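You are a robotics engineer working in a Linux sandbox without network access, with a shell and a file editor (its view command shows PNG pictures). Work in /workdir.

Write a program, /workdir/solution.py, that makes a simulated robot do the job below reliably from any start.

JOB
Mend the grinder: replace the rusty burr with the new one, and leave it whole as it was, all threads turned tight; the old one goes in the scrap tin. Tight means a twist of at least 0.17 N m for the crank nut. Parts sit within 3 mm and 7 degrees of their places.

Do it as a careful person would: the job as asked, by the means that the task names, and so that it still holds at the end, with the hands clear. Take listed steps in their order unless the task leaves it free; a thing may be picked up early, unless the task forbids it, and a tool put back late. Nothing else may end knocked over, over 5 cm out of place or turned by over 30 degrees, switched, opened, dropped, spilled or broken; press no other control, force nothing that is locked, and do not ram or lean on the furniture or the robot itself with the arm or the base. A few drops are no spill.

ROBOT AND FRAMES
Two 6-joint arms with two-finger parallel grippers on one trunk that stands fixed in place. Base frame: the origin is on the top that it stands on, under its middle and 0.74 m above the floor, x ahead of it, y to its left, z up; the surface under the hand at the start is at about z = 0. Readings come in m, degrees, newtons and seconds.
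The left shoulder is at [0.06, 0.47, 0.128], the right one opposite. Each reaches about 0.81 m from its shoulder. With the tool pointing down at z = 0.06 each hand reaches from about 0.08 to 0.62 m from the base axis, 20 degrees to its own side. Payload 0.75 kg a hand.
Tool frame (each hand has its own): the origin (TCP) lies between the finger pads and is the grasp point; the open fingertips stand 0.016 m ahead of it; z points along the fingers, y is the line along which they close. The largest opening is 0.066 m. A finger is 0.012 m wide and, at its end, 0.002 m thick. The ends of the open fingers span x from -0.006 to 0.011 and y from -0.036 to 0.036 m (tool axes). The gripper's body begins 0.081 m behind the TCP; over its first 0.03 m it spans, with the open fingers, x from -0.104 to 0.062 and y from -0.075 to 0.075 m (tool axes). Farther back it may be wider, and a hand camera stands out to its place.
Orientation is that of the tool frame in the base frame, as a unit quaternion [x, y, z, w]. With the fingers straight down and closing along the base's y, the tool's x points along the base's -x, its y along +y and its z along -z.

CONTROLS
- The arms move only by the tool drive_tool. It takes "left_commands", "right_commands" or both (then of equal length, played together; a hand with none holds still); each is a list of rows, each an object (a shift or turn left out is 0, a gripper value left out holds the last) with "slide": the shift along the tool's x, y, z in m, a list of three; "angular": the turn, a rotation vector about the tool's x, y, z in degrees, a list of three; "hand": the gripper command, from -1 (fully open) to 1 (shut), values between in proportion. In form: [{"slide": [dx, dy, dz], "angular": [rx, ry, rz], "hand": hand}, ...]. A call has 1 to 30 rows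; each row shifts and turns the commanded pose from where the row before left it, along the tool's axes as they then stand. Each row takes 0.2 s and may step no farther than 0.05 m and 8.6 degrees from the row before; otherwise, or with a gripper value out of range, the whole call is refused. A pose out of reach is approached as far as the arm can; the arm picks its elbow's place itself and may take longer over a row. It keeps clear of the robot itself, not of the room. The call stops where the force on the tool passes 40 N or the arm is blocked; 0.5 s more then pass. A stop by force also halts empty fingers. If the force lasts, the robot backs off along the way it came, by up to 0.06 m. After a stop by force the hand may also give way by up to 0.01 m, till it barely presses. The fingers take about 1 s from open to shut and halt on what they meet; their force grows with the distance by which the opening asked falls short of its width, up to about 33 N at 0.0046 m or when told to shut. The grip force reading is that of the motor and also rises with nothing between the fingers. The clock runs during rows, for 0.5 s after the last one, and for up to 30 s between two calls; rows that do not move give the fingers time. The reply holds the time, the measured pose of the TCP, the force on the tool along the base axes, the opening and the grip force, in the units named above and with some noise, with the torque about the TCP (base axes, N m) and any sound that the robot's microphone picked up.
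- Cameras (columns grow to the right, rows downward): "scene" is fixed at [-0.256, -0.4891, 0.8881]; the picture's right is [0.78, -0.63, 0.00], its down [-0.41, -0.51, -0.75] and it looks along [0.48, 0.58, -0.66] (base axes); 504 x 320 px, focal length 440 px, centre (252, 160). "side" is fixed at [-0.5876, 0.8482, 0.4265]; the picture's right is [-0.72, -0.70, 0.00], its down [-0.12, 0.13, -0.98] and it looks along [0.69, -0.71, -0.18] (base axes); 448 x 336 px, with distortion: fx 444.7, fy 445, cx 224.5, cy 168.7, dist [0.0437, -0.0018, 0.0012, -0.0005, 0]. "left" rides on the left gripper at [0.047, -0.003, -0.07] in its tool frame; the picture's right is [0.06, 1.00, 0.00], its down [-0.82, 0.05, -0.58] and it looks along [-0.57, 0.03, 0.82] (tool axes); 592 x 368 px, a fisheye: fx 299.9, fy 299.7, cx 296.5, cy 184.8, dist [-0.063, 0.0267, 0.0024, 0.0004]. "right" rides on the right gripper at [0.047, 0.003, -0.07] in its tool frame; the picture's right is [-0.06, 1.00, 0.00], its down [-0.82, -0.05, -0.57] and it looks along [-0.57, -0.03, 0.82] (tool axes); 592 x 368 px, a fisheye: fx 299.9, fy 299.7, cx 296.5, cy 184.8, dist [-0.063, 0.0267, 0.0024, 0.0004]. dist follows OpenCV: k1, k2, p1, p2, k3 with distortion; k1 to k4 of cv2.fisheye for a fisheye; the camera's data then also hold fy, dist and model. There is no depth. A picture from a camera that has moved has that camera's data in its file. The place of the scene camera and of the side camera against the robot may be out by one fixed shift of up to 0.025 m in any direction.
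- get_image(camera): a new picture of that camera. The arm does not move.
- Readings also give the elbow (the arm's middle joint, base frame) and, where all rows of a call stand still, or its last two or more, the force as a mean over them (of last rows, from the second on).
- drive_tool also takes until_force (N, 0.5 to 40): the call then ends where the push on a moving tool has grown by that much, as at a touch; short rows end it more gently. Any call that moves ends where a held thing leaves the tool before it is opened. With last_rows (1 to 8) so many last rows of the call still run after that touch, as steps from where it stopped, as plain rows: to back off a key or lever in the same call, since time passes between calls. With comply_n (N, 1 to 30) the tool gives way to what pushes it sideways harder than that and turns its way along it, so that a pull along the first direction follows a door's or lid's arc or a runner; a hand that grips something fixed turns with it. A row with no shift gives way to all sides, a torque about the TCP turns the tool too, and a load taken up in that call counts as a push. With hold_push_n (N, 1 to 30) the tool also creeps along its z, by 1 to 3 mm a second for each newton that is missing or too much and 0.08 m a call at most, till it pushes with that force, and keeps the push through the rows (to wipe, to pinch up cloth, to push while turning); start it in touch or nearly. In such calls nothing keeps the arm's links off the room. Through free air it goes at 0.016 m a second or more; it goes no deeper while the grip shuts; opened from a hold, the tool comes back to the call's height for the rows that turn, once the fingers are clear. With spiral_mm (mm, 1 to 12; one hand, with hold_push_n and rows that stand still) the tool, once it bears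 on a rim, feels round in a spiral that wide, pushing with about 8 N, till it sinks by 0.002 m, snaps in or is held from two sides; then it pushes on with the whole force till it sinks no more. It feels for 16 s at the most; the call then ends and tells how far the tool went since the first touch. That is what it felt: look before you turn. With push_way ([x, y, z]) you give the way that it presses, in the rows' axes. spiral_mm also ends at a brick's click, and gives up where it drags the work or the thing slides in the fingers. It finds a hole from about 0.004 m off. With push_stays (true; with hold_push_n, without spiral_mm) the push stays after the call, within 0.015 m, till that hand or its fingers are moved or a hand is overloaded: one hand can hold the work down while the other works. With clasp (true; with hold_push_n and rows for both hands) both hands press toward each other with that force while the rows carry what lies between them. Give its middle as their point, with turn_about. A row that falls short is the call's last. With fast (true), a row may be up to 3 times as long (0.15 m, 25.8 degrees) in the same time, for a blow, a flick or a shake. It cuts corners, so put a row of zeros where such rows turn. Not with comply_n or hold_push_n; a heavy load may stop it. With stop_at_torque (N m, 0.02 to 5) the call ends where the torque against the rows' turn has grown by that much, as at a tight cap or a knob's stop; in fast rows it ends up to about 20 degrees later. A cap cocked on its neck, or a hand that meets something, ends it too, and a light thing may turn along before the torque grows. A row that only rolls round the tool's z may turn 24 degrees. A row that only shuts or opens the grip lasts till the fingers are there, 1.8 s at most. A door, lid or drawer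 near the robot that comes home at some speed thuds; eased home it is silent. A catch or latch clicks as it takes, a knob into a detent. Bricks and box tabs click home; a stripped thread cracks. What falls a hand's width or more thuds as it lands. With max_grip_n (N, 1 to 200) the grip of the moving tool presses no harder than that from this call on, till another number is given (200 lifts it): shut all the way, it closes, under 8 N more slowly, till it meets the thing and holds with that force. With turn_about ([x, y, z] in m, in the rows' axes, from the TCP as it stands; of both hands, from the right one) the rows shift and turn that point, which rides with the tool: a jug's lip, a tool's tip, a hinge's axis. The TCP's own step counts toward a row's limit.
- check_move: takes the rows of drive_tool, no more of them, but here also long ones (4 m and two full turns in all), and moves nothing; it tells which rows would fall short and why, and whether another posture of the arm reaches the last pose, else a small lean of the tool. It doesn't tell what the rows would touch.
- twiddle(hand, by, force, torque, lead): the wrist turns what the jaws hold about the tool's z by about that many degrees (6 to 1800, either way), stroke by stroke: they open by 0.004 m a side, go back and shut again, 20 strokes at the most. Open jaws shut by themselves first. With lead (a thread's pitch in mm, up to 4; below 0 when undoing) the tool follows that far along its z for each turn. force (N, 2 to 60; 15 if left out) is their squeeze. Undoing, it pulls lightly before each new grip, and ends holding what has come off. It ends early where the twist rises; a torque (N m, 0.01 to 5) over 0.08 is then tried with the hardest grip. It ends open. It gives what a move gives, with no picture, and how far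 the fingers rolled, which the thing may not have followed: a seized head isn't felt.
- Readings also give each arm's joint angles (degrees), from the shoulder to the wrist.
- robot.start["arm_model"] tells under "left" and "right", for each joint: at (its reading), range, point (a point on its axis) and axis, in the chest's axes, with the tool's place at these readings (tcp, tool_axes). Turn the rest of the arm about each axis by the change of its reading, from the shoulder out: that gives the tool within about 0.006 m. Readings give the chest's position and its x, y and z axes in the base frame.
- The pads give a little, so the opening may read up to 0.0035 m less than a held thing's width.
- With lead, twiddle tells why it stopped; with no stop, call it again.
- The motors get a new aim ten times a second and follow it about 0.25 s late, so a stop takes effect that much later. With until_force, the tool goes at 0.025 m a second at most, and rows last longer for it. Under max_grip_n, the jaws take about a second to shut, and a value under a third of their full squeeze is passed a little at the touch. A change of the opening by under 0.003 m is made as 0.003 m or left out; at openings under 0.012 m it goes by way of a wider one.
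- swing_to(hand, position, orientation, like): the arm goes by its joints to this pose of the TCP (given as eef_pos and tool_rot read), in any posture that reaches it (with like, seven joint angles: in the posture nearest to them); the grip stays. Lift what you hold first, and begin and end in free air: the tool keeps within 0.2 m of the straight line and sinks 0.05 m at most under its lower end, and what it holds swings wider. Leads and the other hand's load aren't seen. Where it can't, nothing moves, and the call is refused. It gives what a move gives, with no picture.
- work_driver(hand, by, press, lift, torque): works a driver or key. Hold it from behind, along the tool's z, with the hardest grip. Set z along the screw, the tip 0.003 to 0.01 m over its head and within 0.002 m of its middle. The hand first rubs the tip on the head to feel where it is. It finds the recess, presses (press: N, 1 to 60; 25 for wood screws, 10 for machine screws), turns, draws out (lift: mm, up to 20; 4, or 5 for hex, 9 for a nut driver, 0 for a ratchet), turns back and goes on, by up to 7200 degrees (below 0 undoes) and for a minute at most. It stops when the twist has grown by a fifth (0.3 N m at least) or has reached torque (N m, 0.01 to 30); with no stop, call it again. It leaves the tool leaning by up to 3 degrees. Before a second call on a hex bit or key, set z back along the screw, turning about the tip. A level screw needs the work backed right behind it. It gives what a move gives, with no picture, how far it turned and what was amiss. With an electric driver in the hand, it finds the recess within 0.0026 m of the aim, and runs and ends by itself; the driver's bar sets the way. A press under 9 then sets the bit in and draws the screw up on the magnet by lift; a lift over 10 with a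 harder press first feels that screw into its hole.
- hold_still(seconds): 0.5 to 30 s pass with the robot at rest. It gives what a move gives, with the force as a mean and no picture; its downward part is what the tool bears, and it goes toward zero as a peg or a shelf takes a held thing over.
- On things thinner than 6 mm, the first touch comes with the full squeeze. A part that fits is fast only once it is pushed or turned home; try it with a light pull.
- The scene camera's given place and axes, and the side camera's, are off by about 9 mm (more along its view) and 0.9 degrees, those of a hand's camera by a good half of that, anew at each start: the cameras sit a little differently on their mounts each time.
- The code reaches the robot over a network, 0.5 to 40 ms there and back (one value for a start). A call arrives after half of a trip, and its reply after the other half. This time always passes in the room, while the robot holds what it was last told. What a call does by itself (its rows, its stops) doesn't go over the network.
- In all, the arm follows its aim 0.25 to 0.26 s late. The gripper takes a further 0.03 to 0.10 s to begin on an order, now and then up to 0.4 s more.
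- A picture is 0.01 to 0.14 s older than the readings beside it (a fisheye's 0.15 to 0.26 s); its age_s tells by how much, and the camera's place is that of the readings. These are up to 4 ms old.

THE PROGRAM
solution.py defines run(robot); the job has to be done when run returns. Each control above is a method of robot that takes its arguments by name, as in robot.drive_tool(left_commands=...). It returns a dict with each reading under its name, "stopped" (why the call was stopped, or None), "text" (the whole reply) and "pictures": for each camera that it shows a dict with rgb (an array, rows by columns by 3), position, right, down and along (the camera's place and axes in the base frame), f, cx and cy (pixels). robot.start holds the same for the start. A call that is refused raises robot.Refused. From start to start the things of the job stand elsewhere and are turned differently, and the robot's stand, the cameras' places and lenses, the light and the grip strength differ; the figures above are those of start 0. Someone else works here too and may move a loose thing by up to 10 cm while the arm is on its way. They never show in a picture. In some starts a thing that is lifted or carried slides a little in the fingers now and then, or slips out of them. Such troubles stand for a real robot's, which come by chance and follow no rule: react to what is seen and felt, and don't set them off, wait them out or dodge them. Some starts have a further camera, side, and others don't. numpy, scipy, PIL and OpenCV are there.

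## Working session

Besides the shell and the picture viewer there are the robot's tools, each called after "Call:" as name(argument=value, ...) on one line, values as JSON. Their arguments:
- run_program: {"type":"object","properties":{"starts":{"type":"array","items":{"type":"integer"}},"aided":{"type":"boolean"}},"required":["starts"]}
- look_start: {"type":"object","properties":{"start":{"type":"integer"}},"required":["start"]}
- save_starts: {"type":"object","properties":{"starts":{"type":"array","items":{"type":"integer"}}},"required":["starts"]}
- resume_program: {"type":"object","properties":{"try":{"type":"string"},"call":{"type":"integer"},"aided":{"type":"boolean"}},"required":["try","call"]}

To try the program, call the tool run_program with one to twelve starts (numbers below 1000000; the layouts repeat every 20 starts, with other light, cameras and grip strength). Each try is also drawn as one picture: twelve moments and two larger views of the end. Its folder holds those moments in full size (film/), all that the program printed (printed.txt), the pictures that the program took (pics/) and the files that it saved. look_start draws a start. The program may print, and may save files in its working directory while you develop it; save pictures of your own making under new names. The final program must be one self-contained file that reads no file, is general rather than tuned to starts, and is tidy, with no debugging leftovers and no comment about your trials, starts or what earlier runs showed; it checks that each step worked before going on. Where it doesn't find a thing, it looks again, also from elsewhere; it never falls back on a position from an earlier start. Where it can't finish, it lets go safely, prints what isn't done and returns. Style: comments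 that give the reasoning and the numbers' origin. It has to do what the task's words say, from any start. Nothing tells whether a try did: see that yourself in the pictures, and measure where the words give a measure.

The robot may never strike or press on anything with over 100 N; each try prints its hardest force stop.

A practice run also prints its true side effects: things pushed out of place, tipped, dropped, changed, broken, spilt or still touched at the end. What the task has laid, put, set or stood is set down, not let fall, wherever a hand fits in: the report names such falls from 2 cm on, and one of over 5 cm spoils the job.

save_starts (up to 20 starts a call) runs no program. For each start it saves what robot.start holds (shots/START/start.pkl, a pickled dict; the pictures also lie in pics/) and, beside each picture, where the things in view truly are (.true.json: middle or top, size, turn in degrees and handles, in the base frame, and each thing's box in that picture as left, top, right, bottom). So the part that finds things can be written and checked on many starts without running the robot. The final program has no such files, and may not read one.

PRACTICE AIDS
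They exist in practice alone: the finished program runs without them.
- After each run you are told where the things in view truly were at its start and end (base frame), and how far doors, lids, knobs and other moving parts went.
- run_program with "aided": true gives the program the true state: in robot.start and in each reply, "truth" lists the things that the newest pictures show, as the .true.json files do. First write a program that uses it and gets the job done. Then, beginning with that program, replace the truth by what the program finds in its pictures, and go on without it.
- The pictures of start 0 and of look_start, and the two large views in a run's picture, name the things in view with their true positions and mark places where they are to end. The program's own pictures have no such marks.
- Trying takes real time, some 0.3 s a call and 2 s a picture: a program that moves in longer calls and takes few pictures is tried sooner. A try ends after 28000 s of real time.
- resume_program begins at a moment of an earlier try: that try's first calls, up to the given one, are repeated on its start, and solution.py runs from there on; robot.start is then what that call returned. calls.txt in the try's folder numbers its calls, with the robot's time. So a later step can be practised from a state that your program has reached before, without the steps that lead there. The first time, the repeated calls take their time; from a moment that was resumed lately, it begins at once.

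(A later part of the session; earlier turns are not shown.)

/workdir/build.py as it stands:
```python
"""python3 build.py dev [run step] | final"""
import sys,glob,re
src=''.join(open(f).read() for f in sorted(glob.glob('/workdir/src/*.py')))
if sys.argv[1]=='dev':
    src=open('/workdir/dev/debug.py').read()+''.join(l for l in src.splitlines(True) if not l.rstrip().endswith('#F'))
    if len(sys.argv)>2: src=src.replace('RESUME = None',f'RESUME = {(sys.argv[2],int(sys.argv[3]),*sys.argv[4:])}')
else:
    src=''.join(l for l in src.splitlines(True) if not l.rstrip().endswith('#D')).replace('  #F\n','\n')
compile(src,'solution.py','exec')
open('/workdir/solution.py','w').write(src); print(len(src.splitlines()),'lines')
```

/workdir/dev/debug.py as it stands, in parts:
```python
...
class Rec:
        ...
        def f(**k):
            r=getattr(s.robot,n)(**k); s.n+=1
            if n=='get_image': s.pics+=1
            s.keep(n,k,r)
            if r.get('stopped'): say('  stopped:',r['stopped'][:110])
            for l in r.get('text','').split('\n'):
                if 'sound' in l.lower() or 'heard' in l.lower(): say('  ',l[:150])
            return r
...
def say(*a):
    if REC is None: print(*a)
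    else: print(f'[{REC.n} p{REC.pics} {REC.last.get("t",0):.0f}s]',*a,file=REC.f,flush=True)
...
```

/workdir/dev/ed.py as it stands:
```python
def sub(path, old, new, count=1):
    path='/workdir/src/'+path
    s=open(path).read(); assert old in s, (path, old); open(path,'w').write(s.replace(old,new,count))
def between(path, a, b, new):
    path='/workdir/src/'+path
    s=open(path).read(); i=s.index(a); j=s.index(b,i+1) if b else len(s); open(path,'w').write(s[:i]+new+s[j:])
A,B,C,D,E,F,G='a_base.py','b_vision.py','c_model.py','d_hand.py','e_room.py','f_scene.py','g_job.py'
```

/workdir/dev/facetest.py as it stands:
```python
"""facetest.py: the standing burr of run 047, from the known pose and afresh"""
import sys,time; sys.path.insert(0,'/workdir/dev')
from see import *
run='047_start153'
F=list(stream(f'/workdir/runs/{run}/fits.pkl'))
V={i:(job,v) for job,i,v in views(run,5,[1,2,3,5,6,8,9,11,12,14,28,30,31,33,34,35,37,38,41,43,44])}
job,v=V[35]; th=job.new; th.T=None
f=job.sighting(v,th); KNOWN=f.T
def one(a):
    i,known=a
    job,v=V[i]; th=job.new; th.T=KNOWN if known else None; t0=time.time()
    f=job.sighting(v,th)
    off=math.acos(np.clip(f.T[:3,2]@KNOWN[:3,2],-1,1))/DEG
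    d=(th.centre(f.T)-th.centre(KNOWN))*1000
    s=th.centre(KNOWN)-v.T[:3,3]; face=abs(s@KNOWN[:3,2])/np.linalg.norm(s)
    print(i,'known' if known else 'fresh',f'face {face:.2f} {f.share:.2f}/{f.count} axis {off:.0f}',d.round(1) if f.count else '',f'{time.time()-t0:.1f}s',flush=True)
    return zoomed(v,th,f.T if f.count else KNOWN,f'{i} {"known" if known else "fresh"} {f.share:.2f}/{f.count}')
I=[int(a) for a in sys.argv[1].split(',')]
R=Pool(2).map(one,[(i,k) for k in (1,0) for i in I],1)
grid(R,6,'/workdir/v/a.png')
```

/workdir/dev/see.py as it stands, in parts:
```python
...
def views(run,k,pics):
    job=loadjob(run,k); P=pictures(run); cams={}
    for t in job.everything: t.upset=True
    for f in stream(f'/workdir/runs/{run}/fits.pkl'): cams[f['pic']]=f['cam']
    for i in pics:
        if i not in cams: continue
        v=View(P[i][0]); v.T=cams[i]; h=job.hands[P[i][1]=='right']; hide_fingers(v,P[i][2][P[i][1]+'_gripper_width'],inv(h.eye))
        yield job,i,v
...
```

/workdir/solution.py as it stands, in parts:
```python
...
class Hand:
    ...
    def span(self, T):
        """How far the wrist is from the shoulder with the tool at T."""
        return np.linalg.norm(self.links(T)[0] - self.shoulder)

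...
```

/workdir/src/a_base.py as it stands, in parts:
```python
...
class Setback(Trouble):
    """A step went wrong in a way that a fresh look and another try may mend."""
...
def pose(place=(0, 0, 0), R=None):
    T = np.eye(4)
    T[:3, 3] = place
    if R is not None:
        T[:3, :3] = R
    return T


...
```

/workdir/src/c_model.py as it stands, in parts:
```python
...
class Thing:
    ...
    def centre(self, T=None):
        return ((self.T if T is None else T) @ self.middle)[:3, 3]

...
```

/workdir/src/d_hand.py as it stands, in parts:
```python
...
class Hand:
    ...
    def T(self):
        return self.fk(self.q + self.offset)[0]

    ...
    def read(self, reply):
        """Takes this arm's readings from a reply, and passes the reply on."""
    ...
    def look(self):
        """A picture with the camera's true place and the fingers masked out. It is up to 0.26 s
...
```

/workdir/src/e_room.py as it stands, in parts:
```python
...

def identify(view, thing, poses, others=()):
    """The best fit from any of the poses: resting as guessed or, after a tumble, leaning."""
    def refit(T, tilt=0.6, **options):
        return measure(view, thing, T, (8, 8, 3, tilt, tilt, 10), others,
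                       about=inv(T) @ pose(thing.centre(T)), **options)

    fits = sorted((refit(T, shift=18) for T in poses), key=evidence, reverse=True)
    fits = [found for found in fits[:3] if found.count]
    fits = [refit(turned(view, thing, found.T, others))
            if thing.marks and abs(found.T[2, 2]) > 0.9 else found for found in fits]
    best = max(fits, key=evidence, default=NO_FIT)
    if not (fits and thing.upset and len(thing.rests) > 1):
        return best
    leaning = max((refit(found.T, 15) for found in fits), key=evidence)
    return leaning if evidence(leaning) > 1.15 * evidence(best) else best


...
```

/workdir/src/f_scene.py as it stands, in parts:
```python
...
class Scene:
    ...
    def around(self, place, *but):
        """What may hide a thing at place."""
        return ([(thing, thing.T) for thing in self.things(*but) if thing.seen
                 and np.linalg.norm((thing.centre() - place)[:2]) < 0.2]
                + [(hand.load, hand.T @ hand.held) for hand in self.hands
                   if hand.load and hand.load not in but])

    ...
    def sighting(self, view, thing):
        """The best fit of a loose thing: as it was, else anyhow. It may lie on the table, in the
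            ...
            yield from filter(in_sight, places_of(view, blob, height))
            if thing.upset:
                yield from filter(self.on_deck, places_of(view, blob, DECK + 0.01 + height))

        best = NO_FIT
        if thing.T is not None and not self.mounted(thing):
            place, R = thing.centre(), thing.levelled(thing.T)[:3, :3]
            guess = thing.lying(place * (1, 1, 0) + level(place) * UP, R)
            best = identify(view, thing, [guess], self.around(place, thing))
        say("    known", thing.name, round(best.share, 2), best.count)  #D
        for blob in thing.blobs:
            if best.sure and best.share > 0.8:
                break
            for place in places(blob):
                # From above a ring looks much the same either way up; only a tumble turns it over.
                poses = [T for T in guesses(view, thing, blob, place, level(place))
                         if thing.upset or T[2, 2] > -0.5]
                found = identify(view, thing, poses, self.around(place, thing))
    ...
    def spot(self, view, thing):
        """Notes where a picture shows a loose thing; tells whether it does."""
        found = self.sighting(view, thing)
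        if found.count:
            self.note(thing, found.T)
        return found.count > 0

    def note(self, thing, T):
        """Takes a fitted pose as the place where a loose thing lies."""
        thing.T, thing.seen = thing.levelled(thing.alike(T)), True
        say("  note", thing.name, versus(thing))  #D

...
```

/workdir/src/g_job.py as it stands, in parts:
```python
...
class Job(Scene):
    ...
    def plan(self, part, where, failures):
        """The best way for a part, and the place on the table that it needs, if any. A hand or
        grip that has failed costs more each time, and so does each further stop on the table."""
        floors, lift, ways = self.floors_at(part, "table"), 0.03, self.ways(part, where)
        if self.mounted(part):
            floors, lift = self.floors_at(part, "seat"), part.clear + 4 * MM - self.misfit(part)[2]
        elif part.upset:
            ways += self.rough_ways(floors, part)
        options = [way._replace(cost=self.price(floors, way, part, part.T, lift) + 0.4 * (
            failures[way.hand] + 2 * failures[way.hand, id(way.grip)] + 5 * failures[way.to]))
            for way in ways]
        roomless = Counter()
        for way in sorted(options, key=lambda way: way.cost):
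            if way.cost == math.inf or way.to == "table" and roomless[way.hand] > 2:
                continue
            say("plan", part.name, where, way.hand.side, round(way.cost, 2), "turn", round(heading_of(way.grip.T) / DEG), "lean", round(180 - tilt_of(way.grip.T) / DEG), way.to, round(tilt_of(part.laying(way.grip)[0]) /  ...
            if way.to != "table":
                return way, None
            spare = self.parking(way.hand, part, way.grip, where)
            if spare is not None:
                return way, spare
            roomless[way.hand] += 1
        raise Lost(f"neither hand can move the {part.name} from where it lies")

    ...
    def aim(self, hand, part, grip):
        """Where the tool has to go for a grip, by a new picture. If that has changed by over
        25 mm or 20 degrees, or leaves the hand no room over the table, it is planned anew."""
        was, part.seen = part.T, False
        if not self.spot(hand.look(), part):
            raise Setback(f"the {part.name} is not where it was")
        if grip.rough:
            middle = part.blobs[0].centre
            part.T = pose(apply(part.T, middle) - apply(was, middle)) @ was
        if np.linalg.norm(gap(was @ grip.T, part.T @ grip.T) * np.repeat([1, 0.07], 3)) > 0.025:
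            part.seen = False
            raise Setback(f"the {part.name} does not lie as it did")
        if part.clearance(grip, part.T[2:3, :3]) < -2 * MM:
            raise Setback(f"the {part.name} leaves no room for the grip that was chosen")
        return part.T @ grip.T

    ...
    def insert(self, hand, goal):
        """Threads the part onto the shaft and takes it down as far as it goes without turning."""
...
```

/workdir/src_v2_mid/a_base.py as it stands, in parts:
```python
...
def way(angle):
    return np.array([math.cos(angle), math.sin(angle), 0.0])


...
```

View /workdir/v/a.png

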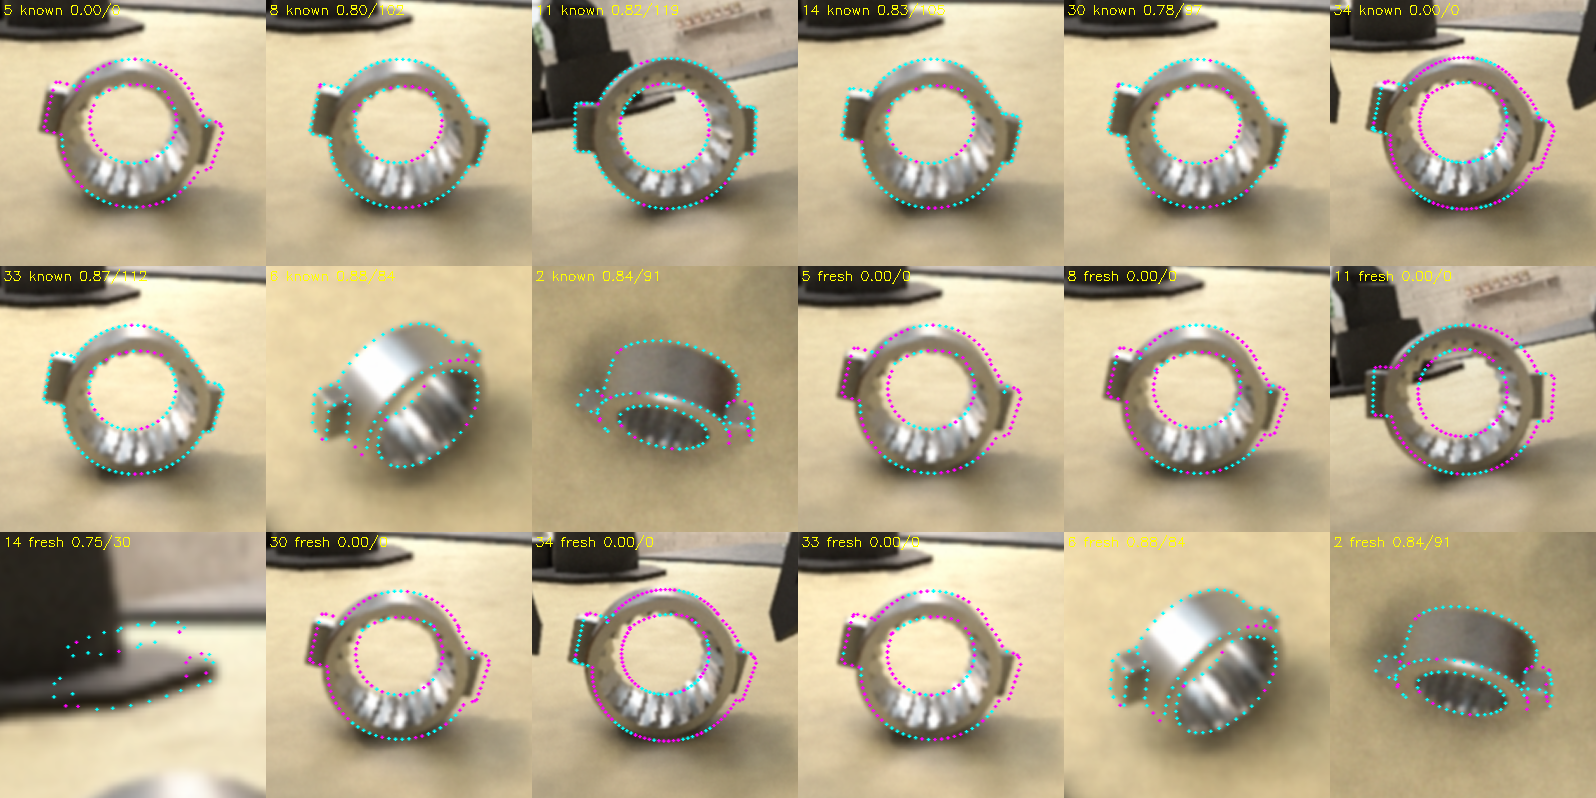

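```bash
cd /workdir && python3 - <<'EOF'
import sys; sys.path.insert(0,'dev')
from ed import *
sub(E,'''def identify(view, thing, poses, others=()):
    """The best fit from any of the poses: resting as guessed or, after a tumble, leaning."""''','''def identify(view, thing, poses, others=(), shifts=(18,)):
    """The best fit from any of the poses: resting as guessed or, after a tumble, leaning.
    shifts tell how many pixels round each pose its outline is first sought."""''')
sub(E,'''    fits = sorted((refit(T, shift=18) for T in poses), key=evidence, reverse=True)
    fits = [found for found in fits[:3] if found.count]
''','''    fits = [refit(T, shift=shift) for T in poses for shift in shifts]
    fits = [found for found in sorted(fits, key=evidence, reverse=True)[:3] if found.count]
''')
sub(F,'''            best = identify(view, thing, [guess], self.around(place, thing))
''','''            # Tumbled steel may have the table's colour, which leads a search by colour astray.
            shifts = (18, 0) if thing.upset else (18,)
            best = identify(view, thing, [guess], self.around(place, thing), shifts)
''')
sub(G,'''        was, part.seen = part.T, False
        if not self.spot(hand.look(), part):
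            raise Setback(f"the {part.name} is not where it was")
''','''        was, part.seen = part.T, False
        found = self.sighting(hand.look(), part)
        # It may have been moved by up to 10 cm; what shows much farther off only looks like it.
        if not found.count or np.linalg.norm(part.centre(found.T) - part.centre()) > 0.13:
            raise Setback(f"the {part.name} is not where it was")
        self.note(part, found.T)
''')
sub(G,'''            failures[way.hand] + 2 * failures[way.hand, id(way.grip)] + 5 * failures[way.to]))
''','''            failures[way.hand] ** 2 + 2 * failures[way.hand, id(way.grip)] + 5 * failures[way.to]))
''')
EOF
python3 dev/facetest.py 5,8,11,14,30,34,33,6,2 | grep known; python3 dev/newtest.py; python3 dev/uptest.py | tail -3
```

```text
8 known face 0.94 0.81/103 axis 3 [-2.1 -0.3 -0. ] 0.8s
5 known face 0.95 0.87/105 axis 3 [-2.5  0.2 -0.1] 0.8s
14 known face 0.94 0.82/104 axis 3 [-2.2 -0.2 -0.1] 0.8s
11 known face 0.99 0.80/117 axis 2 [-3.1 -0.8  0.1] 0.8s
30 known face 0.94 0.78/97 axis 3 [-2.2 -0.3 -0. ] 14.4s
33 known face 0.94 0.87/112 axis 2 [-2.4  0.4 -0.1] 0.8s
6 known face 0.57 0.92/87 axis 1 [ 0.5 -0.4  0. ] 0.7s
34 known face 0.94 0.78/132 axis 2 [-2.9 -0.   1. ] 16.1s
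2 known face 0.42 0.84/91 axis 4 [ 0.8 -1.3  0.4] 3.5s
near {'ok': 13, 'miss': 1} far {'ok': 10, 'miss': 4, 'wrong': 2, 'flip': 1} time 2.5 share 0.795
near {'ok': 17, 'miss': 1} far {'ok': 5, 'miss': 1} time 2.3 share 0.791
```

```bash
cd /workdir && cat /tmp/hook.txt; python3 build.py dev 044_start153 5 new "$(cat /tmp/hook.txt)" && grep -n "def resumed" -A40 solution.py | head -70
```

```text
for t,x,y,a in ((job.hopper,0.401,-0.097,-36),(job.crank,0.127,-0.248,-38),(job.nut,0.133,-0.138,0)): t.T=t.lying(np.array([x,y,0]),rot(a*DEG*UP))
2347 lines
56:def resumed(make):
57-    if not RESUME: return make(),0
58-    class U(pickle.Unpickler):
59-        def persistent_load(p,i): return REC if i=='robot' else globals()[i[6:]]
60-    REC.n,old=U(open(f'/workdir/runs/{RESUME[0]}/ck{RESUME[1]}.pkl','rb')).load()
61-    for a,b in zip(old.everything,[body(),tin(),nut(),crank(),hopper(),burr("rusty burr", "rust", "rust"), burr("new burr", "steel", "mirror")]):
62-        T,seen,upset=a.T,a.seen,getattr(a,'upset',False); a.__dict__.update(b.__dict__); a.T,a.seen,a.upset=T,seen,upset
63-    old.room.robot=Room([h.shoulder for h in old.hands]).robot
64-    if RESUME[2:]:
65-        getattr(old,RESUME[2]).upset=True; getattr(old,RESUME[2]).seen=False
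66-        for h in old.hands: h.read(REC.start); h.reset_command()
67-    for h in old.hands: h.aloft=h.T
68-    if RESUME[3:]: exec(RESUME[3],globals(),{'job':old})
69-    return old,RESUME[1]
70-"""Mends the grinder: nut, crank and hopper come off, the rusty burr goes into the scrap tin, the
71-new burr takes its place, and hopper, crank and nut go back on.
72-
73-The arms are soft and their readings are degrees off, while the parts fit the shaft within a
74-millimetre. So everything is measured with the hands' own cameras, by laying the outline of a
75-simple solid model on the picture. The grinder stands fast and serves to correct the readings;
76-a held part is measured in the fingers just before it goes on. Each part is looked at again after
77-it has been let go, and is taken up anew from wherever it lies if it is not where it belongs.
78-
79-Lengths are in metres and angles in radians unless a comment says otherwise.
80-"""
81-
82-import contextlib
83-import functools
84-import itertools
85-import math
86-from collections import Counter, namedtuple
87-
88-import cv2
89-import numpy as np
90-from numpy.linalg import inv
91-from scipy.optimize import nnls
92-from scipy.spatial.transform import Rotation
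93-
94-MM = 0.001
95-DEG = math.pi / 180
96-UP = np.array([0.0, 0.0, 1.0])
```

Call:
resume_program(try="043_start153", call=270, aided=true)

```text
start 153: the program ran to its end; ended at 1095 s after 447 calls; force stops 0; side effects: none; picture: runs/048_start153/film.png
truly, at the start (base frame, m): new burr middle [0.354, 0.114, 0.011], turned 16.0 degrees; grinder hopper middle [0.245, 0.0, 0.138], turned -90.0 degrees; grinder crank middle [0.245, -0.042, 0.189], turned -90.0 degrees; crank nut middle [0.245, 0.0, 0.188], turned -90.0 degrees; rusty burr middle [0.245, 0.0, 0.108], turned -90.0 degrees; scrap tin top [0.298, -0.256, 0.004], turned -54.0 degrees; scrap tin middle [0.298, -0.256, 0.013], turned -54.0 degrees; grinder drawer middle [0.227, 0.0, 0.028], slid to 0.0 (shut 0.0, open 0.065); leaflet middle [0.587, -0.075, 0.133], turned -93.0 degrees
truly, at the end (base frame, m): new burr middle [0.245, 0.0, 0.108], turned -90.0 degrees; grinder hopper middle [0.244, 0.0, 0.138], turned -90.0 degrees; grinder crank middle [0.245, -0.042, 0.189], turned -90.0 degrees; crank nut middle [0.245, 0.0, 0.189], turned 23.0 degrees; rusty burr middle [0.301, -0.257, 0.015], turned -118.0 degrees; scrap tin top [0.298, -0.256, 0.004], turned -54.0 degrees; scrap tin middle [0.298, -0.256, 0.013], turned -54.0 degrees
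truly, parts that move: grinder drawer slides from 0 (shut) to 65 (open) mm: 0 at the start, 0 to 0 on the way, 0 at the end
Trying again: the crank nut slipped out of the fingers.
The grinder is mended; its crank nut is turned to 0.28 N m.
```

```bash
cd /workdir && grep -v -e creep -e blob -e stroke -e "bite at" runs/048*/out.txt | cut -c1-170 | head -90
```

```text
[238 p0 444s] ===== seat the new burr
[238 p0 444s] checkpoint 5 call 238
[241 p1 451s]     known new burr 0.46 91
[241 p1 451s]   note new burr at [365.4 102.9  23.3] yaw 104.4 tilt 90.0 | truth@241 [361. 106.  25.] yaw 121.0 tilt 90
[241 p1 451s] plan new burr seat right 7.68 turn 15 lean 45 table 0
[245 p2 475s] parking new burr [ 0.41 -0.38  0.01] -46 2.46 2.46
[249 p3 482s]     known new burr 0.84 109
[249 p3 482s]   note new burr at [362.2 103.6  23. ] yaw 107.9 tilt 89.8 | truth@249 [361. 106.  25.] yaw 121.0 tilt 90
[252 p4 486s]     known new burr 0.8 140
[252 p4 486s]   note new burr at [361.8 104.1  24.3] yaw 108.0 tilt 89.6 | truth@252 [361. 106.  25.] yaw 121.0 tilt 90
[256 p4 507s]   at grip [ 0.38  0.54  0.41  0.14  0.15 -0.15]
[261 p5 512s]   weigh new burr [-0.34  0.17  0.27  0.56  2.84  0.09] 0.76 128
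[266 p6 527s]   weigh new burr [ 0.66 -0.05 -0.52 -0.1  -3.49 -2.2 ] 0.89 182
[282 p6 540s]   down [ 0.04  0.74 -4.76  1.41  0.07  0.03] [-3.1 -2.1 11.8]
[288 p7 550s]     known new burr 0.82 143
[288 p7 550s]   note new burr at [ 410.8 -380.1   10.3] yaw -59.0 tilt 0.0 | truth@288 [ 414. -374.   11.] yaw -60.0 tilt 0
[288 p7 550s] plan new burr seat right 0.2 turn 90 lean 12 seat 0
[292 p8 555s]     known new burr 0.89 132
[292 p8 555s]   note new burr at [ 409.6 -381.4    9.8] yaw -60.9 tilt 0.0 | truth@292 [ 414. -374.   11.] yaw -60.0 tilt 0
[295 p9 559s]     known new burr 0.8 173
[295 p9 559s]   note new burr at [ 410.1 -380.    10.1] yaw -60.7 tilt 0.0 | truth@295 [ 414. -374.   11.] yaw -60.0 tilt 0
[298 p9 570s]   at grip [-0.11  0.46  0.05 -0.06 -0.18  0.43]
[303 p10 575s]   weigh new burr [-1.82 -0.2   2.68  0.45  1.45  0.68] 0.79 194
[310 p11 594s]   calibrate right [-0.2   0.17  0.22  0.32  0.07 -0.17] 0.86 154
[310 p11 594s]   weigh new burr [ 0.22  0.12 -0.15 -0.4   0.29 -0.66] 0.9 205
[310 p11 594s]   over gate [-1.22  2.17 21.58 -0.11  0.16  1.04] at [244.5  -0.3 129.6] yaw 0.2 tilt 0.2 | truth@310 [244.   2. 129.] yaw 1.0 tilt 2
[321 p11 603s]     peck 0.5500000000000002 0.9526279441628824 0.0
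[346 p11 622s]   home [-0.41  0.38  0.18  1.22 -0.11 -0.24] at [246.   -0.6 108.2] yaw -1.0 tilt 1.2 | truth@346 [245.   1. 108.] yaw 0.0 tilt 0
[352 p12 629s]   calibrate right [ 1.6  -1.21  0.38 -0.   -0.12  0.04] 0.93 226
[352 p12 629s]   mounted new burr [-0.32  0.07 -1.04 -0.15  1.04 -0.53] 0.89 at [245.7  -2.3 107. ] yaw -1.3 tilt 1.1 | truth@352 [245.   0. 108.] yaw 0.0 tilt 0
[352 p12 629s] ===== put the hopper back
[352 p12 629s] checkpoint 6 call 352
[355 p13 633s]     known hopper 0.88 211
[355 p13 633s]   note hopper at [413.9 -89.7  29.9] yaw -45.6 tilt 0.0 | truth@355 [414. -86.  31.] yaw -45.0 tilt 0
[355 p13 633s] plan hopper seat right 0.37 turn 90 lean 12 seat 0
[359 p14 639s]     known hopper 0.9 226
[359 p14 639s]   note hopper at [413.2 -88.5  29.7] yaw -45.5 tilt 0.0 | truth@359 [414. -86.  31.] yaw -45.0 tilt 0
[362 p15 642s]     known hopper 0.84 261
[362 p15 642s]   note hopper at [412.3 -88.7  29.8] yaw -45.7 tilt 0.0 | truth@362 [414. -86.  31.] yaw -45.0 tilt 0
[368 p15 649s]   at grip [ 1.05  0.18  0.19 -0.31 -0.18  0.24]
[373 p16 654s]   weigh hopper [-1.17 -0.08  0.35  0.22  0.03  0.02] 0.86 260
[378 p17 666s]   weigh hopper [-0.05  0.    0.02  0.06  0.06 -0.01] 0.79 241
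[378 p17 666s]   over gate [-1.06  0.75 66.73 -0.16 -0.03  0.24] at [244.8  -1.7 204.7] yaw -0.5 tilt 0.2 | truth@378 [244.   1. 205.] yaw 0.0 tilt 0
[400 p17 685s]     peck 0.5500000000000002 0.9526279441628824 0.0
[412 p17 695s]     peck -1.1 1.3471114790620885e-16 0.0
[447 p17 722s]   home [-0.28  0.97 -0.14  2.09 -0.34  0.1 ] at [244.6  -0.2 137.8] yaw -0.7 tilt 2.1 | truth@447 [245.   1. 138.] yaw 0.0 tilt 0
[453 p18 728s]   calibrate right [-0.26 -0.15  0.38  0.19  0.01  0.2 ] 0.95 104
[453 p18 728s]   mounted hopper [-0.24  1.57 -0.69  0.82  0.1  -0.15] 0.92 at [245.7  -1.2 137.3] yaw -0.9 tilt 0.8 | truth@453 [245.   1. 138.] yaw 0.0 tilt 0
[453 p18 728s] ===== put the crank back
[453 p18 728s] checkpoint 7 call 453
[456 p19 734s]     known crank 1.0 92
[456 p19 734s]   note crank at [ 125.6 -248.9   18.4] yaw -38.3 tilt 0.0 | truth@456 [ 127. -248.   20.] yaw -38.0 tilt 0
[456 p19 734s] plan crank seat right 0.17 turn 90 lean 12 seat 0
[460 p20 739s]     known crank 0.92 95
[460 p20 739s]   note crank at [ 124.4 -247.8   18.8] yaw -38.1 tilt 0.0 | truth@460 [ 127. -248.   20.] yaw -38.0 tilt 0
[463 p21 742s]     known crank 0.96 86
[463 p21 742s]   note crank at [ 123.7 -248.1   19.4] yaw -38.4 tilt 0.0 | truth@463 [ 127. -248.   20.] yaw -38.0 tilt 0
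[468 p21 747s]   at grip [-0.27 -0.77 -0.68 -0.39  0.12  0.07]
[472 p22 751s]   weigh crank [-0.74  0.02  0.71  0.03 -0.11  0.1 ] 1.0 84
[476 p23 762s]   calibrate right [-0.18  1.26 -0.03  0.4  -0.07 -0.08] 0.93 133
[476 p23 762s]   weigh crank [] as before 0.73
[476 p23 762s]   over gate [-0.48 -1.83 39.46 -0.17  0.11  0.09] at [244.8 -46.6 228.6] yaw -0.7 tilt 0.2 | truth@476 [245. -44. 229.] yaw 0.0 tilt 1
[501 p23 781s]   home [-0.34  0.04 -0.47 -0.07  0.43 -0.01] at [244.9 -44.7 188.6] yaw -0.8 tilt 0.4 | truth@501 [245. -42. 189.] yaw 0.0 tilt 1
[507 p24 790s]   calibrate right [ 0.89 -0.23 -0.05 -0.03 -0.73 -0.16] 0.72 247
[507 p24 790s]   mounted crank [ 0.26  0.38 -0.49  5.21  0.38 -0.76] 0.73 at [245.1 -46.  184.6] yaw -1.6 tilt 5.2 | truth@507 [245. -43. 187.] yaw 0.0 tilt 4
[507 p24 790s] ===== screw the crank nut tight
[507 p24 790s] checkpoint 8 call 507
[510 p25 796s]     known crank nut 0.97 69
[510 p25 796s]   note crank nut at [ 130.2 -139.5    6.9] yaw 0.0 tilt 0.0 | truth@510 [ 133. -138.    7.] yaw 109.0 tilt 0
[510 p25 796s] plan crank nut seat right 0.44 turn 105 lean 0 seat 0
[514 p26 801s]     known crank nut 0.92 48
[514 p26 801s]   note crank nut at [ 131.3 -139.7    6.4] yaw 0.0 tilt 0.0 | truth@514 [ 133. -138.    7.] yaw 109.0 tilt 0
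[517 p27 804s]     known crank nut 0.91 69
[517 p27 804s]   note crank nut at [ 130.6 -139.5    6.7] yaw 0.0 tilt 0.0 | truth@517 [ 133. -138.    7.] yaw 109.0 tilt 0
[525 p27 811s]   at grip [-0.5  -1.09 -0.24  0.07  0.29 -0.33]
[529 p28 815s]   weigh crank nut [ 0.21 -0.05  0.27 -0.08 -0.18  0.04] 1.0 59
[530 p28 818s]   stopped: stopped in row 7 (right hand): the held thing left the tool; the commanded pose is now the measured one
[532 p28 820s] SETBACK the crank nut slipped out of the fingers
[538 p29 826s]     known crank nut 0.0 0
[538 p29 826s]   note crank nut at [ 167.4 -111.9    6.6] yaw -0.2 tilt 0.0 | truth@538 [ 168. -110.    7.] yaw 190.0 tilt 0
[538 p29 826s] plan crank nut seat right 4.85 turn 180 lean 15 table 0
[541 p30 834s] parking crank nut [ 0.13 -0.16  0.01] 137 1.18 1.18
[545 p31 842s]     known crank nut 0.9 54
[545 p31 842s]   note crank nut at [ 166.5 -110.2    5.5] yaw -0.2 tilt 0.0 | truth@545 [ 168. -110.    7.] yaw 190.0 tilt 0
[548 p32 844s]     known crank nut 0.85 57
[548 p32 844s]   note crank nut at [ 166.1 -110.6    5.5] yaw -0.2 tilt 0.0 | truth@548 [ 168. -110.    7.] yaw 190.0 tilt 0
[552 p32 849s]   at grip [-0.31 -0.03  0.36 -0.21  0.27  0.19]
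[556 p33 853s]   weigh crank nut [-2.28 -0.74  2.87 -0.    7.77  0.04] 0.77 43
[559 p34 859s]   weigh crank nut [-0.48  0.21  0.65  0.05  1.   -0.04] 0.8 45
[570 p34 868s]   down [-0.19  0.4  -4.31  0.    0.26  0.01] [-1.8  0.4 13.6]
```

```bash
cd /workdir && cp -r src src_v11_pre; tail -22 runs/043_start153/calls.txt | cut -c1-200; cat runs/043_start153/printed.txt | cut -c1-250; cat src/d_hand.py
```

```text
356 673.6 s swing_to
357 674.4 s drive_tool
358 675.1 s drive_tool
359 678.8 s drive_tool
360 679.5 s drive_tool
361 683.0 s drive_tool
362 683.8 s drive_tool
363 687.4 s drive_tool
364 688.1 s drive_tool
365 691.6 s drive_tool
366 692.3 s drive_tool
367 695.8 s drive_tool
368 696.6 s drive_tool
369 700.2 s drive_tool
370 700.9 s drive_tool
371 704.5 s drive_tool
372 705.2 s drive_tool
373 708.8 s drive_tool
374 709.5 s drive_tool
375 713.2 s drive_tool
376 713.9 s drive_tool
377 715.8 s drive_tool
Trying again: the new burr slipped out of the fingers.
Trying again: the new burr is not where it was.
Trying again: the right arm stopped in row 1 (right hand): the force on the tool passed its limit at 40 N (the readings are from after the stop); the commanded pose is now the measured one.
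Trying again: the right hand has no clear way to [ 0.28 -0.47  0.32].
Trying again: the right hand has no clear way to [ 0.28 -0.47  0.32].
Trying again: the right hand has no clear way to [ 0.28 -0.47  0.32].
Trying again: the right hand has no clear way to [ 0.28 -0.47  0.32].
Trying again: the right hand has no clear way to [ 0.28 -0.47  0.32].
Trying again: the right hand has no clear way to [ 0.28 -0.47  0.32].
Trying again: the right hand has no clear way to [ 0.28 -0.47  0.32].
Trying again: the right hand has no clear way to [ 0.28 -0.47  0.32].
Trying again: the right hand has no clear way to [ 0.28 -0.47  0.32].
Stopped: the new burr could not be brought to the seat. Not done: seat the new burr; put the hopper back; put the crank back; screw the crank nut tight; see that all is in its place.
The right hand is not clear yet: the right hand has no clear way to [ 0.28 -0.47  0.32].
The right hand is not clear yet: the right hand has no clear way to [ 0.28 -0.47  0.32].
The right hand is not clear yet: the right hand has no clear way to [ 0.28 -0.47  0.32].


# ---------------------------------------------------------------- one arm and its camera

# Of the seven joint readings, the third is always 0.
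JOINTS = [0, 1, 3, 4, 5, 6]
# Friction lets each joint stand anywhere within this band round its command (measured by
# running the joints slowly to and fro).
PLAY = np.array([0.72, 1.45, 1.2, 0.35, 0.5, 0.65]) * DEG
# From arm_model: the wrist lies this far behind the TCP, and two links of about equal length
# join it to the shoulder. At REACH the elbow is still bent by 15 degrees.
WRIST, LINK, REACH = 0.2, 0.303, 0.601


class Hand:
    """An arm. Its poses are true ones: the readings q plus joint offsets found by its camera.

    eye is the camera's pose in the tool frame and held that of the load. squeezed is the opening
    at which the load was taken, clearest the share of its outline that its last measure showed.
    aloft is the pose at which its last way through free air ended.
    """

    def __init__(self, robot, side):
        self.robot, self.side = robot, side
        model, chest = robot.start["arm_model"][side], np.array(robot.start["chest position"])
        self.tool = pose(np.array(model["tcp"]) + chest, square_up(model["tool_axes"]))
        self.points = np.array(model["point"])[JOINTS] + chest
        axes = np.array(model["axis"])[JOINTS]
        # The arms mirror each other. Here the last joint of both counts the way a nut is undone.
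        self.signs = np.r_[np.ones(5), -np.sign(axes[5] @ self.tool[:3, 2])]
        self.axes = axes * (self.signs / np.linalg.norm(axes, axis=1))[:, None]
        self.at = np.radians(model["at"])[JOINTS] * self.signs
        self.range = np.radians(model["range"])[JOINTS].T + [[DEG], [-DEG]]
        self.shoulder = self.points[1]
        self.offset, self.sag = np.zeros(6), np.zeros(6)
        self.load, self.held, self.squeezed, self.clearest = None, None, 0.0, 0.0
        self.read(robot.start)
        view = View(robot.start["pictures"][side])
        self.eye, self.aloft = inv(self.T) @ view.T, self.T
        self.eye_known = self.find_fingers(view)
        self.reset_command()

    def fk(self, q):
        """Tool pose and Jacobian at joint angles q."""
        T, axes, points = np.eye(4), [], []
        for axis, point, angle in zip(self.axes, self.points, q - self.at):
            axes.append(T[:3, :3] @ axis)
            points.append(apply(T, point))
            R = rot(axis * angle)
            T = T @ pose(point - R @ point, R)
        T, axes = T @ self.tool, np.array(axes)
        return T, np.vstack([np.cross(axes, T[:3, 3] - np.array(points)).T, axes.T])

    def ik(self, T, q):
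        """Joint readings near q that bring the tool truly to T, or None."""
        q = q + self.offset
        for _ in range(40):
            now, J = self.fk(q)
            error = gap(now, T)
            if np.abs(error).max() < 5e-6:
                return q - self.offset
            step = np.linalg.solve(J.T @ J + 1e-6 * np.eye(6), J.T @ error)
            q = q + step * min(1, 0.4 / np.abs(step).max())
            q[2] = max(q[2], 3 * DEG)
        return None

    @property
    def T(self):
        return self.fk(self.q + self.offset)[0]

    def bearing(self, place):
        """The direction of a place from the shoulder."""
        return math.atan2(place[1] - self.shoulder[1], place[0] - self.shoulder[0])

    def roll_at(self, T):
        """The last joint's angle with the tool at T."""
        return wrap(heading_of(T) - self.bearing(T[:3, 3]))

    def links(self, T):
        """Wrist and elbow with the tool at T."""
        wrist = T[:3, 3] - WRIST * T[:3, 2]
        out = wrist - self.shoulder
        over = UP - out * out[2] / (out @ out)
        rise = math.sqrt(max(0.0, LINK ** 2 - out @ out / 4))
        return wrist, self.shoulder + out / 2 + rise * over / np.linalg.norm(over)

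    def span(self, T):
        """How far the wrist is from the shoulder with the tool at T."""
        return np.linalg.norm(self.links(T)[0] - self.shoulder)

    def strain(self, T):
        """0 for an easy posture, rising to about 1 at a joint's limit, and infinite beyond; the
        limits are the ranges in arm_model less a few degrees for the offsets.
        A wrist that is nearly straight spins wildly for small moves, so that is a limit too.
        An arm that is folded up would bring a camera that looks back against its own base."""
        wrist, elbow = self.links(T)
        span, forearm = self.span(T), (wrist - elbow) / LINK
        bend = math.acos(np.clip(forearm @ T[:3, 2], -1, 1))
        hinge, lateral = np.cross(forearm, T[:3, 2]), toward(self.bearing(wrist) + math.pi / 2)
        roll = abs(math.atan2(hinge @ T[:3, 0], hinge @ T[:3, 1]))
        if (span > REACH or math.hypot(*(wrist - self.shoulder)[:2]) < 0.16 or roll > 160 * DEG
                or abs(self.roll_at(T)) > 160 * DEG or not 20 * DEG < bend < 123 * DEG
                or hinge @ lateral < 0 or span < 0.26 and roll > 85 * DEG):
            return math.inf
        return (max(0.0, span - 0.54) / (REACH - 0.54)) ** 2 + 0.5 * (roll / math.pi) ** 2

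    def headroom(self, T):
        """How far the tool can rise from T; nothing here needs it higher than 0.38 m."""
        out = self.links(T)[0] - self.shoulder
        return min(math.sqrt(max(0.0, REACH ** 2 - out[:2] @ out[:2])) - out[2], 0.38 - T[2, 3])

    def between(self, A, B, share):
        """A pose on the way from A to B that turns the way the last joint's range allows."""
        turn = self.bearing(B[:3, 3]) + self.roll_at(B) - self.bearing(A[:3, 3]) - self.roll_at(A)
        tilt = rotvec(rot(-turn * UP) @ B[:3, :3] @ A[:3, :3].T)
        return pose(A[:3, 3] + share * (B[:3, 3] - A[:3, 3]),
                    rot(share * turn * UP) @ rot(share * tilt) @ A[:3, :3])

    def read(self, reply):
        """Takes this arm's readings from a reply, and passes the reply on."""
        side = self.side
        told = pose(reply[side + "_eef_pos"],
                    Rotation.from_quat(reply[side + "_tool_rot"]).as_matrix())
        q = np.radians(reply[side + "_joint angles"])[JOINTS] * self.signs
        # Angles come in steps of 0.1 degree, the place in steps of 0.1 mm: blend the two.
        T, J = self.fk(q)
        weight = np.repeat([1 / 1e-4, 1 / 1.2e-3], 3)
        A = J * weight[:, None]
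        self.q = q + np.linalg.solve(A.T @ A + np.eye(6) / 8e-4 ** 2, A.T @ (gap(T, told) * weight))
        self.width = reply[side + "_gripper_width"]
        self.force = np.array(reply[side + "_wrist_force"])
        self.twist = reply[side + "_ft_torque"][2]
        return reply

    def reset_command(self):
        """Rows count from the commanded pose, which no reading tells. A swing of no length sets
        it to where the arm stands; where that is refused, it is near there anyway."""
        self.command, T = self.q.copy(), self.fk(self.q)[0]
        with contextlib.suppress(self.robot.Refused):
            self.read(self.robot.swing_to(
                hand=self.side, position=T[:3, 3].tolist(),
                orientation=Rotation.from_matrix(T[:3, :3]).as_quat().tolist(),
                like=np.insert(self.q * self.signs / DEG, 2, 0).tolist()))

    def rows(self, start, end):
        """The rows from one joint command to the next, halved till drive_tool allows them."""
        step = gap(np.eye(4), inv(self.fk(start)[0]) @ self.fk(end)[0])
        most = 22 if np.array_equal(start[:5], end[:5]) else 8.4
        if np.linalg.norm(step[:3]) > 0.048 or np.linalg.norm(step[3:]) > most * DEG:
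            return self.rows(start, (start + end) / 2) + self.rows((start + end) / 2, end)
        return [{"slide": step[:3].tolist(), "angular": (step[3:] / DEG).tolist()}]

    def send(self, commands, rest=0, **options):
        """Drives through joint commands and stands still for rest rows. Tells whether a stop on
        torque ended that; any other stop, or the loss of the load, is a setback."""
        commands, stopped = np.clip(commands, *self.range), None
        rows = sum(map(self.rows, [self.command, *commands], commands), []) + [{}] * rest
        while rows and not stopped:
            call, rows = {self.side + "_commands": rows[:30]}, rows[30:]
            reply = self.read(self.robot.drive_tool(**call, **options))
            stopped = reply["stopped"] or "out of reach" in reply["text"] and "fell short"
        self.command = commands[-1]
        if stopped:
            self.reset_command()
        if self.load and (abs(self.width - self.squeezed) > 5 * MM
                          or "left the tool" in (stopped or "")):
            part = self.load
            self.let_go()
            raise Setback(f"the {part.name} slipped out of the fingers")
        if stopped and not (options and "torque" in stopped):
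            raise Setback(f"the {self.side} arm {stopped}")
        return bool(stopped)

    def follow(self, path, touching=False):
        """Runs through joint readings, leading each joint by nearly half its play as it turns.
        What a joint still trails by in free air is its sag under the load."""
        for piece in np.array_split(np.array(path), math.ceil(len(path) / 27)):
            start, last, command = self.q, self.q, self.command
            sense, commands = np.zeros(6), []
            for q in piece:
                turns = np.abs(q - last) > 0.1 * DEG
                sense = np.where(turns, np.sign(q - last), sense)
                command = np.where(turns, q + self.sag + 0.85 * sense * PLAY / 2, command)
                last = np.where(turns, q, last)
                commands.append(command)
            self.send(commands, rest=1)
            slid = (sense != 0) & (np.abs(self.q - start) > 0.3 * DEG) & (not touching)
            lag = self.command - self.q - 0.85 * sense * PLAY / 2
            self.sag += slid * 0.5 * (lag - self.sag)

    def line(self, *poses, step=0.015, touching=False):
        """Moves the tool in straight lines through poses, by step or 6 degrees a row at most."""
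        start, q, path = self.T, self.q, []
        for T in poses:
            turn = np.linalg.norm(gap(start, self.between(start, T, 0.25))[3:]) * 4
            count = max(1, math.ceil(np.linalg.norm(T[:3, 3] - start[:3, 3]) / step),
                        math.ceil(turn / (6 * DEG)))
            for i in range(1, count + 1):
                q = self.ik(self.between(start, T, i / count), q)
                if q is None:
                    raise Setback(f"the {self.side} arm cannot reach {np.round(T[:3, 3], 3)}")
                path.append(q)
            start = T
        self.follow(path, touching)

    def settle(self, T, within=0.5 * MM, tries=8, height=3.0):
        """Creeps onto T, by choice with the joints that friction already lets slide that way.
        The height may be off by so many times more. Joints that stick and slip cannot make the
        smallest steps, so each try asks for less."""
        # A turn counts as the shift that it makes 0.08 m away, the length of the largest part.
        weight = np.array([1, 1, 0.5, 0.08, 0.08, 0.08])
        for _ in range(tries):
            # Friction alone reads under 6 N upward; more means that something is in the way.
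            if self.force[2] > 12:
                return self.relax()
            # In free air a joint stands within its play, so the sag cannot be far from its lag.
            lag = self.command - self.q
            self.sag = np.clip(self.sag, lag - 0.6 * PLAY, lag + 0.6 * PLAY)
            now, J = self.fk(self.q + self.offset)
            error = gap(now, T)
            if (math.hypot(*error[:2]) < within and abs(error[2]) < height * within
                    and np.linalg.norm(error[3:]) < max(0.8 * DEG, within / 0.06)):
                return
            within *= 1.2
            # Each joint may go either way, at a cost that grows with the play it has to cross.
            A, lag = J * weight[:, None], lag - self.sag
            lever = np.linalg.norm(A, axis=0)
            slack = np.maximum(0, 0.4 - np.r_[lag / PLAY, -lag / PLAY])
            cost = np.diag(np.tile(lever, 2) * (0.12 + 0.7 * slack))
            both = nnls(np.vstack([np.c_[A, -A], cost]), np.r_[error * weight, np.zeros(12)])[0]
            step = both[:6] - both[6:]
            jump = np.sign(step) * np.maximum(0, 0.275 * PLAY - np.sign(step) * lag)
            step = np.clip((np.abs(step) * lever > 0.2 * MM) * (step + jump), -2 * DEG, 2 * DEG)
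            self.send([self.command + step])

    def sink(self, drop, over=None):
        """A small step down. The heavy joints slide on evenly, as they need not turn back, while
        the light wrist steers toward the pose over. Tells how far the tool really sank."""
        now, J = self.fk(self.q + self.offset)
        step = np.linalg.solve(J, [0, 0, -drop, 0, 0, 0])
        if over is not None:
            step[3:] += 0.8 * np.linalg.solve(J[[0, 1, 5], 3:], gap(now, over)[[0, 1, 5]])
            sense = np.sign(step) * (np.abs(step) > 0.06 * DEG)
            lag = sense * (self.command - self.q - self.sag)
            step[3:] += (sense * np.clip(0.35 * PLAY - lag, 0, 0.8 * PLAY))[3:]
        self.send([self.command + step])
        return now[2, 3] - self.T[2, 3]

    def roll(self, to, step=20 * DEG, **options):
        """Turns the last joint alone; tells whether a stop ended that early."""
        angles = np.linspace(self.command[5], to, 2 + int(abs(to - self.command[5]) / step))
        return self.send([np.r_[self.command[:5], angle] for angle in angles[1:]], 2, **options)

    def relax(self):
        """Takes the push off, so that nothing springs when the fingers open."""
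        self.send([self.q + self.sag])

    def jaws(self, width):
        rows = [{"hand": float(np.clip(1 - 2 * width / OPEN, -1, 1))}]
        self.read(self.robot.drive_tool(**{self.side + "_commands": rows}))

    def take(self, part, grip):
        """Shuts the fingers; the opening tells whether they hold the part as was meant."""
        self.jaws(0)
        if self.width < 6 * MM or abs(self.width - grip.width) > 3 * MM and not grip.rough:
            raise Setback(f"the fingers did not close on the {part.name}")
        # The fingers have pushed it to the middle between them.
        held = inv(self.T) @ part.T
        self.load, self.squeezed, self.clearest = part, self.width, 0.0
        self.held = pose((0, -(held @ grip.T)[1, 3], 0)) @ held

    @property
    def grip(self):
        return Grip(inv(self.held), self.squeezed, 0)

    def let_go(self, width=None):
        """Opens the fingers. Where the load then lies has to be seen anew."""
        if self.load:
            self.load.T, self.load.seen, self.load = self.T @ self.held, False, None
        self.jaws(width or opening(max(self.width, self.squeezed)))

    def look(self):
        """A picture with the camera's true place and the fingers masked out. It is up to 0.26 s
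        old, so the arm rests first."""
        self.read(self.robot.hold_still(seconds=0.5))
        view = View(self.robot.get_image(camera=self.side)["pictures"][self.side])
        view.T = self.T @ self.eye
        if not self.eye_known and self.width > OPEN - MM:
            self.eye_known = self.find_fingers(view)
            view.T = self.T @ self.eye
        hide_fingers(view, self.width, inv(self.eye))
        return view

    def find_fingers(self, view):
        """Finds how the camera sits on the hand, from the open fingers' outline. Its given place
        may be out by a centimetre or more, so all shifts up to 22 mm are tried first."""
        guess = inv(self.eye)
        edge = finger_outline(view, self.width, guess)
        steps = np.arange(-22, 23, 2.0) * MM
        shifts = np.stack(np.meshgrid(steps, steps, steps), -1).reshape(-1, 3)
        black = cv2.GaussianBlur(view.like["black"], (0, 0), 3)
        at, out = view.project(edge.points[::3, None] + shifts), 5 * edge.normals[::3, None]
        best = shifts[(sample(black, at - out) - sample(black, at + out)).mean(0).argmax()]
        found = fit(view, lambda T: finger_outline(view, self.width, T), pose(best) @ guess,
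                    [5 * MM] * 3 + [0.35 * DEG, 0.15 * DEG, 0.35 * DEG], pose(PAD))
        say("fingers", self.side, found.share, mmdeg(gap(self.eye, inv(found.T))))  #D
        if found.share > 0.8:
            self.eye = inv(found.T)
        return found.share > 0.8
```

```bash
cd /workdir && sed -n 345,357p runs/043_start153/calls.txt; ls runs/043_start153 runs/043_start153/pics | head -30; python3 - <<'EOF'
import sys; sys.path.insert(0,'/workdir/dev')
from see import *
for job,i,v in views('047_start153',5,[35]):
    th=job.new; th.T=None; f=job.sighting(v,th); print(f.T.round(4).tolist())
    open('/tmp/hook2.txt','w').write(open('/tmp/hook.txt').read().strip()+f"\njob.new.T=np.array({f.T.round(5).tolist()})\nh=job.hands[1]; h.aloft=h.T@pose((0.03,0,-0.06)); say('hand',h.T[:3,3],h.T[:3,2],h.span(h.T),h.aloft[:3,3])")
EOF
python3 build.py dev 044_start153 5 new "$(cat /tmp/hook2.txt)"
```

```text
345 660.1 s drive_tool
346 664.8 s drive_tool
347 665.8 s hold_still
348 665.9 s get_image
349 667.3 s drive_tool
350 668.4 s hold_still
351 668.4 s get_image
352 669.5 s drive_tool
353 671.2 s drive_tool
354 671.9 s drive_tool
355 672.9 s drive_tool
356 673.6 s swing_to
357 674.4 s drive_tool
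runs/043_start153:
calls.txt
film
film.png
pics
printed.txt
solution.py

runs/043_start153/pics:
000_left.json
000_left.png
000_right.json
000_right.png
000_scene.json
000_scene.png
000_side.json
000_side.png
006_right.json
006_right.png
010_right.json
010_right.png
014_right.json
014_right.png
018_right.json
018_right.png
022_right.json
022_right.png
027_left.json
027_left.png
031_left.json
[[-0.2247, 0.8471, 0.4815, 0.3127], [-0.1253, 0.4649, -0.8764, 0.1984], [-0.9663, -0.2572, 0.0016, 0.023], [0.0, 0.0, 0.0, 1.0]]
2347 lines
```

Call:
resume_program(try="043_start153", call=355, aided=true)

```text
start 153: the program ran to its end; ended at 674 s after 2 calls; force stops 1, the hardest at 40 N; side effects: none; picture: runs/049_start153/film.png
truly, at the start (base frame, m): new burr middle [0.354, 0.114, 0.011], turned 16.0 degrees; grinder hopper middle [0.245, 0.0, 0.138], turned -90.0 degrees; grinder crank middle [0.245, -0.042, 0.189], turned -90.0 degrees; crank nut middle [0.245, 0.0, 0.188], turned -90.0 degrees; rusty burr middle [0.245, 0.0, 0.108], turned -90.0 degrees; scrap tin top [0.298, -0.256, 0.004], turned -54.0 degrees; scrap tin middle [0.298, -0.256, 0.013], turned -54.0 degrees; grinder drawer middle [0.227, 0.0, 0.028], slid to 0.0 (shut 0.0, open 0.065); leaflet middle [0.587, -0.075, 0.133], turned -93.0 degrees
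truly, at the end (base frame, m): new burr middle [0.361, 0.106, 0.025], turned 31.0 degrees; grinder hopper middle [0.401, -0.097, 0.031], turned -126.0 degrees; grinder crank middle [0.127, -0.248, 0.02], turned -128.0 degrees; crank nut middle [0.133, -0.138, 0.007], turned 19.0 degrees; rusty burr middle [0.301, -0.257, 0.015], turned -118.0 degrees; scrap tin top [0.298, -0.256, 0.004], turned -54.0 degrees; grinder drawer middle [0.227, 0.0, 0.028], slid to 0.0 (shut 0.0, open 0.065); leaflet middle [0.587, -0.075, 0.133], turned -93.0 degrees; scrap tin middle [0.298, -0.256, 0.013], turned -54.0 degrees
truly, parts that move: grinder drawer slides from 0 (shut) to 65 (open) mm: 0 at the start, 0 to 0 on the way, 0 at the end
Trying again: the right arm cannot reach [0.39 0.07 0.11].
Trying again: the right arm cannot reach [0.39 0.07 0.11].
Trying again: the right arm cannot reach [0.39 0.07 0.11].
Trying again: the right arm cannot reach [0.39 0.07 0.11].
Trying again: the right arm cannot reach [0.39 0.07 0.11].
Trying again: the right arm cannot reach [0.39 0.07 0.11].
Trying again: the right arm cannot reach [0.39 0.07 0.11].
Trying again: the right arm cannot reach [0.39 0.07 0.11].
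Trying again: the right arm cannot reach [0.39 0.07 0.11].
Trying again: the right arm cannot reach [0.39 0.07 0.11].
Trying again: the right arm cannot reach [0.39 0.07 0.11].
Trying again: the right arm cannot reach [0.39 0.07 0.11].
Stopped: the new burr could not be brought to the seat. Not done: seat the new burr; put the hopper back; put the crank back; screw the crank nut tight; see that all is in its place.
The right hand is not clear yet: the right arm cannot reach [0.39 0.07 0.11].
The right hand is not clear yet: the right arm cannot reach [0.39 0.07 0.11].
The right hand is not clear yet: the right arm cannot reach [0.39 0.07 0.11].
```

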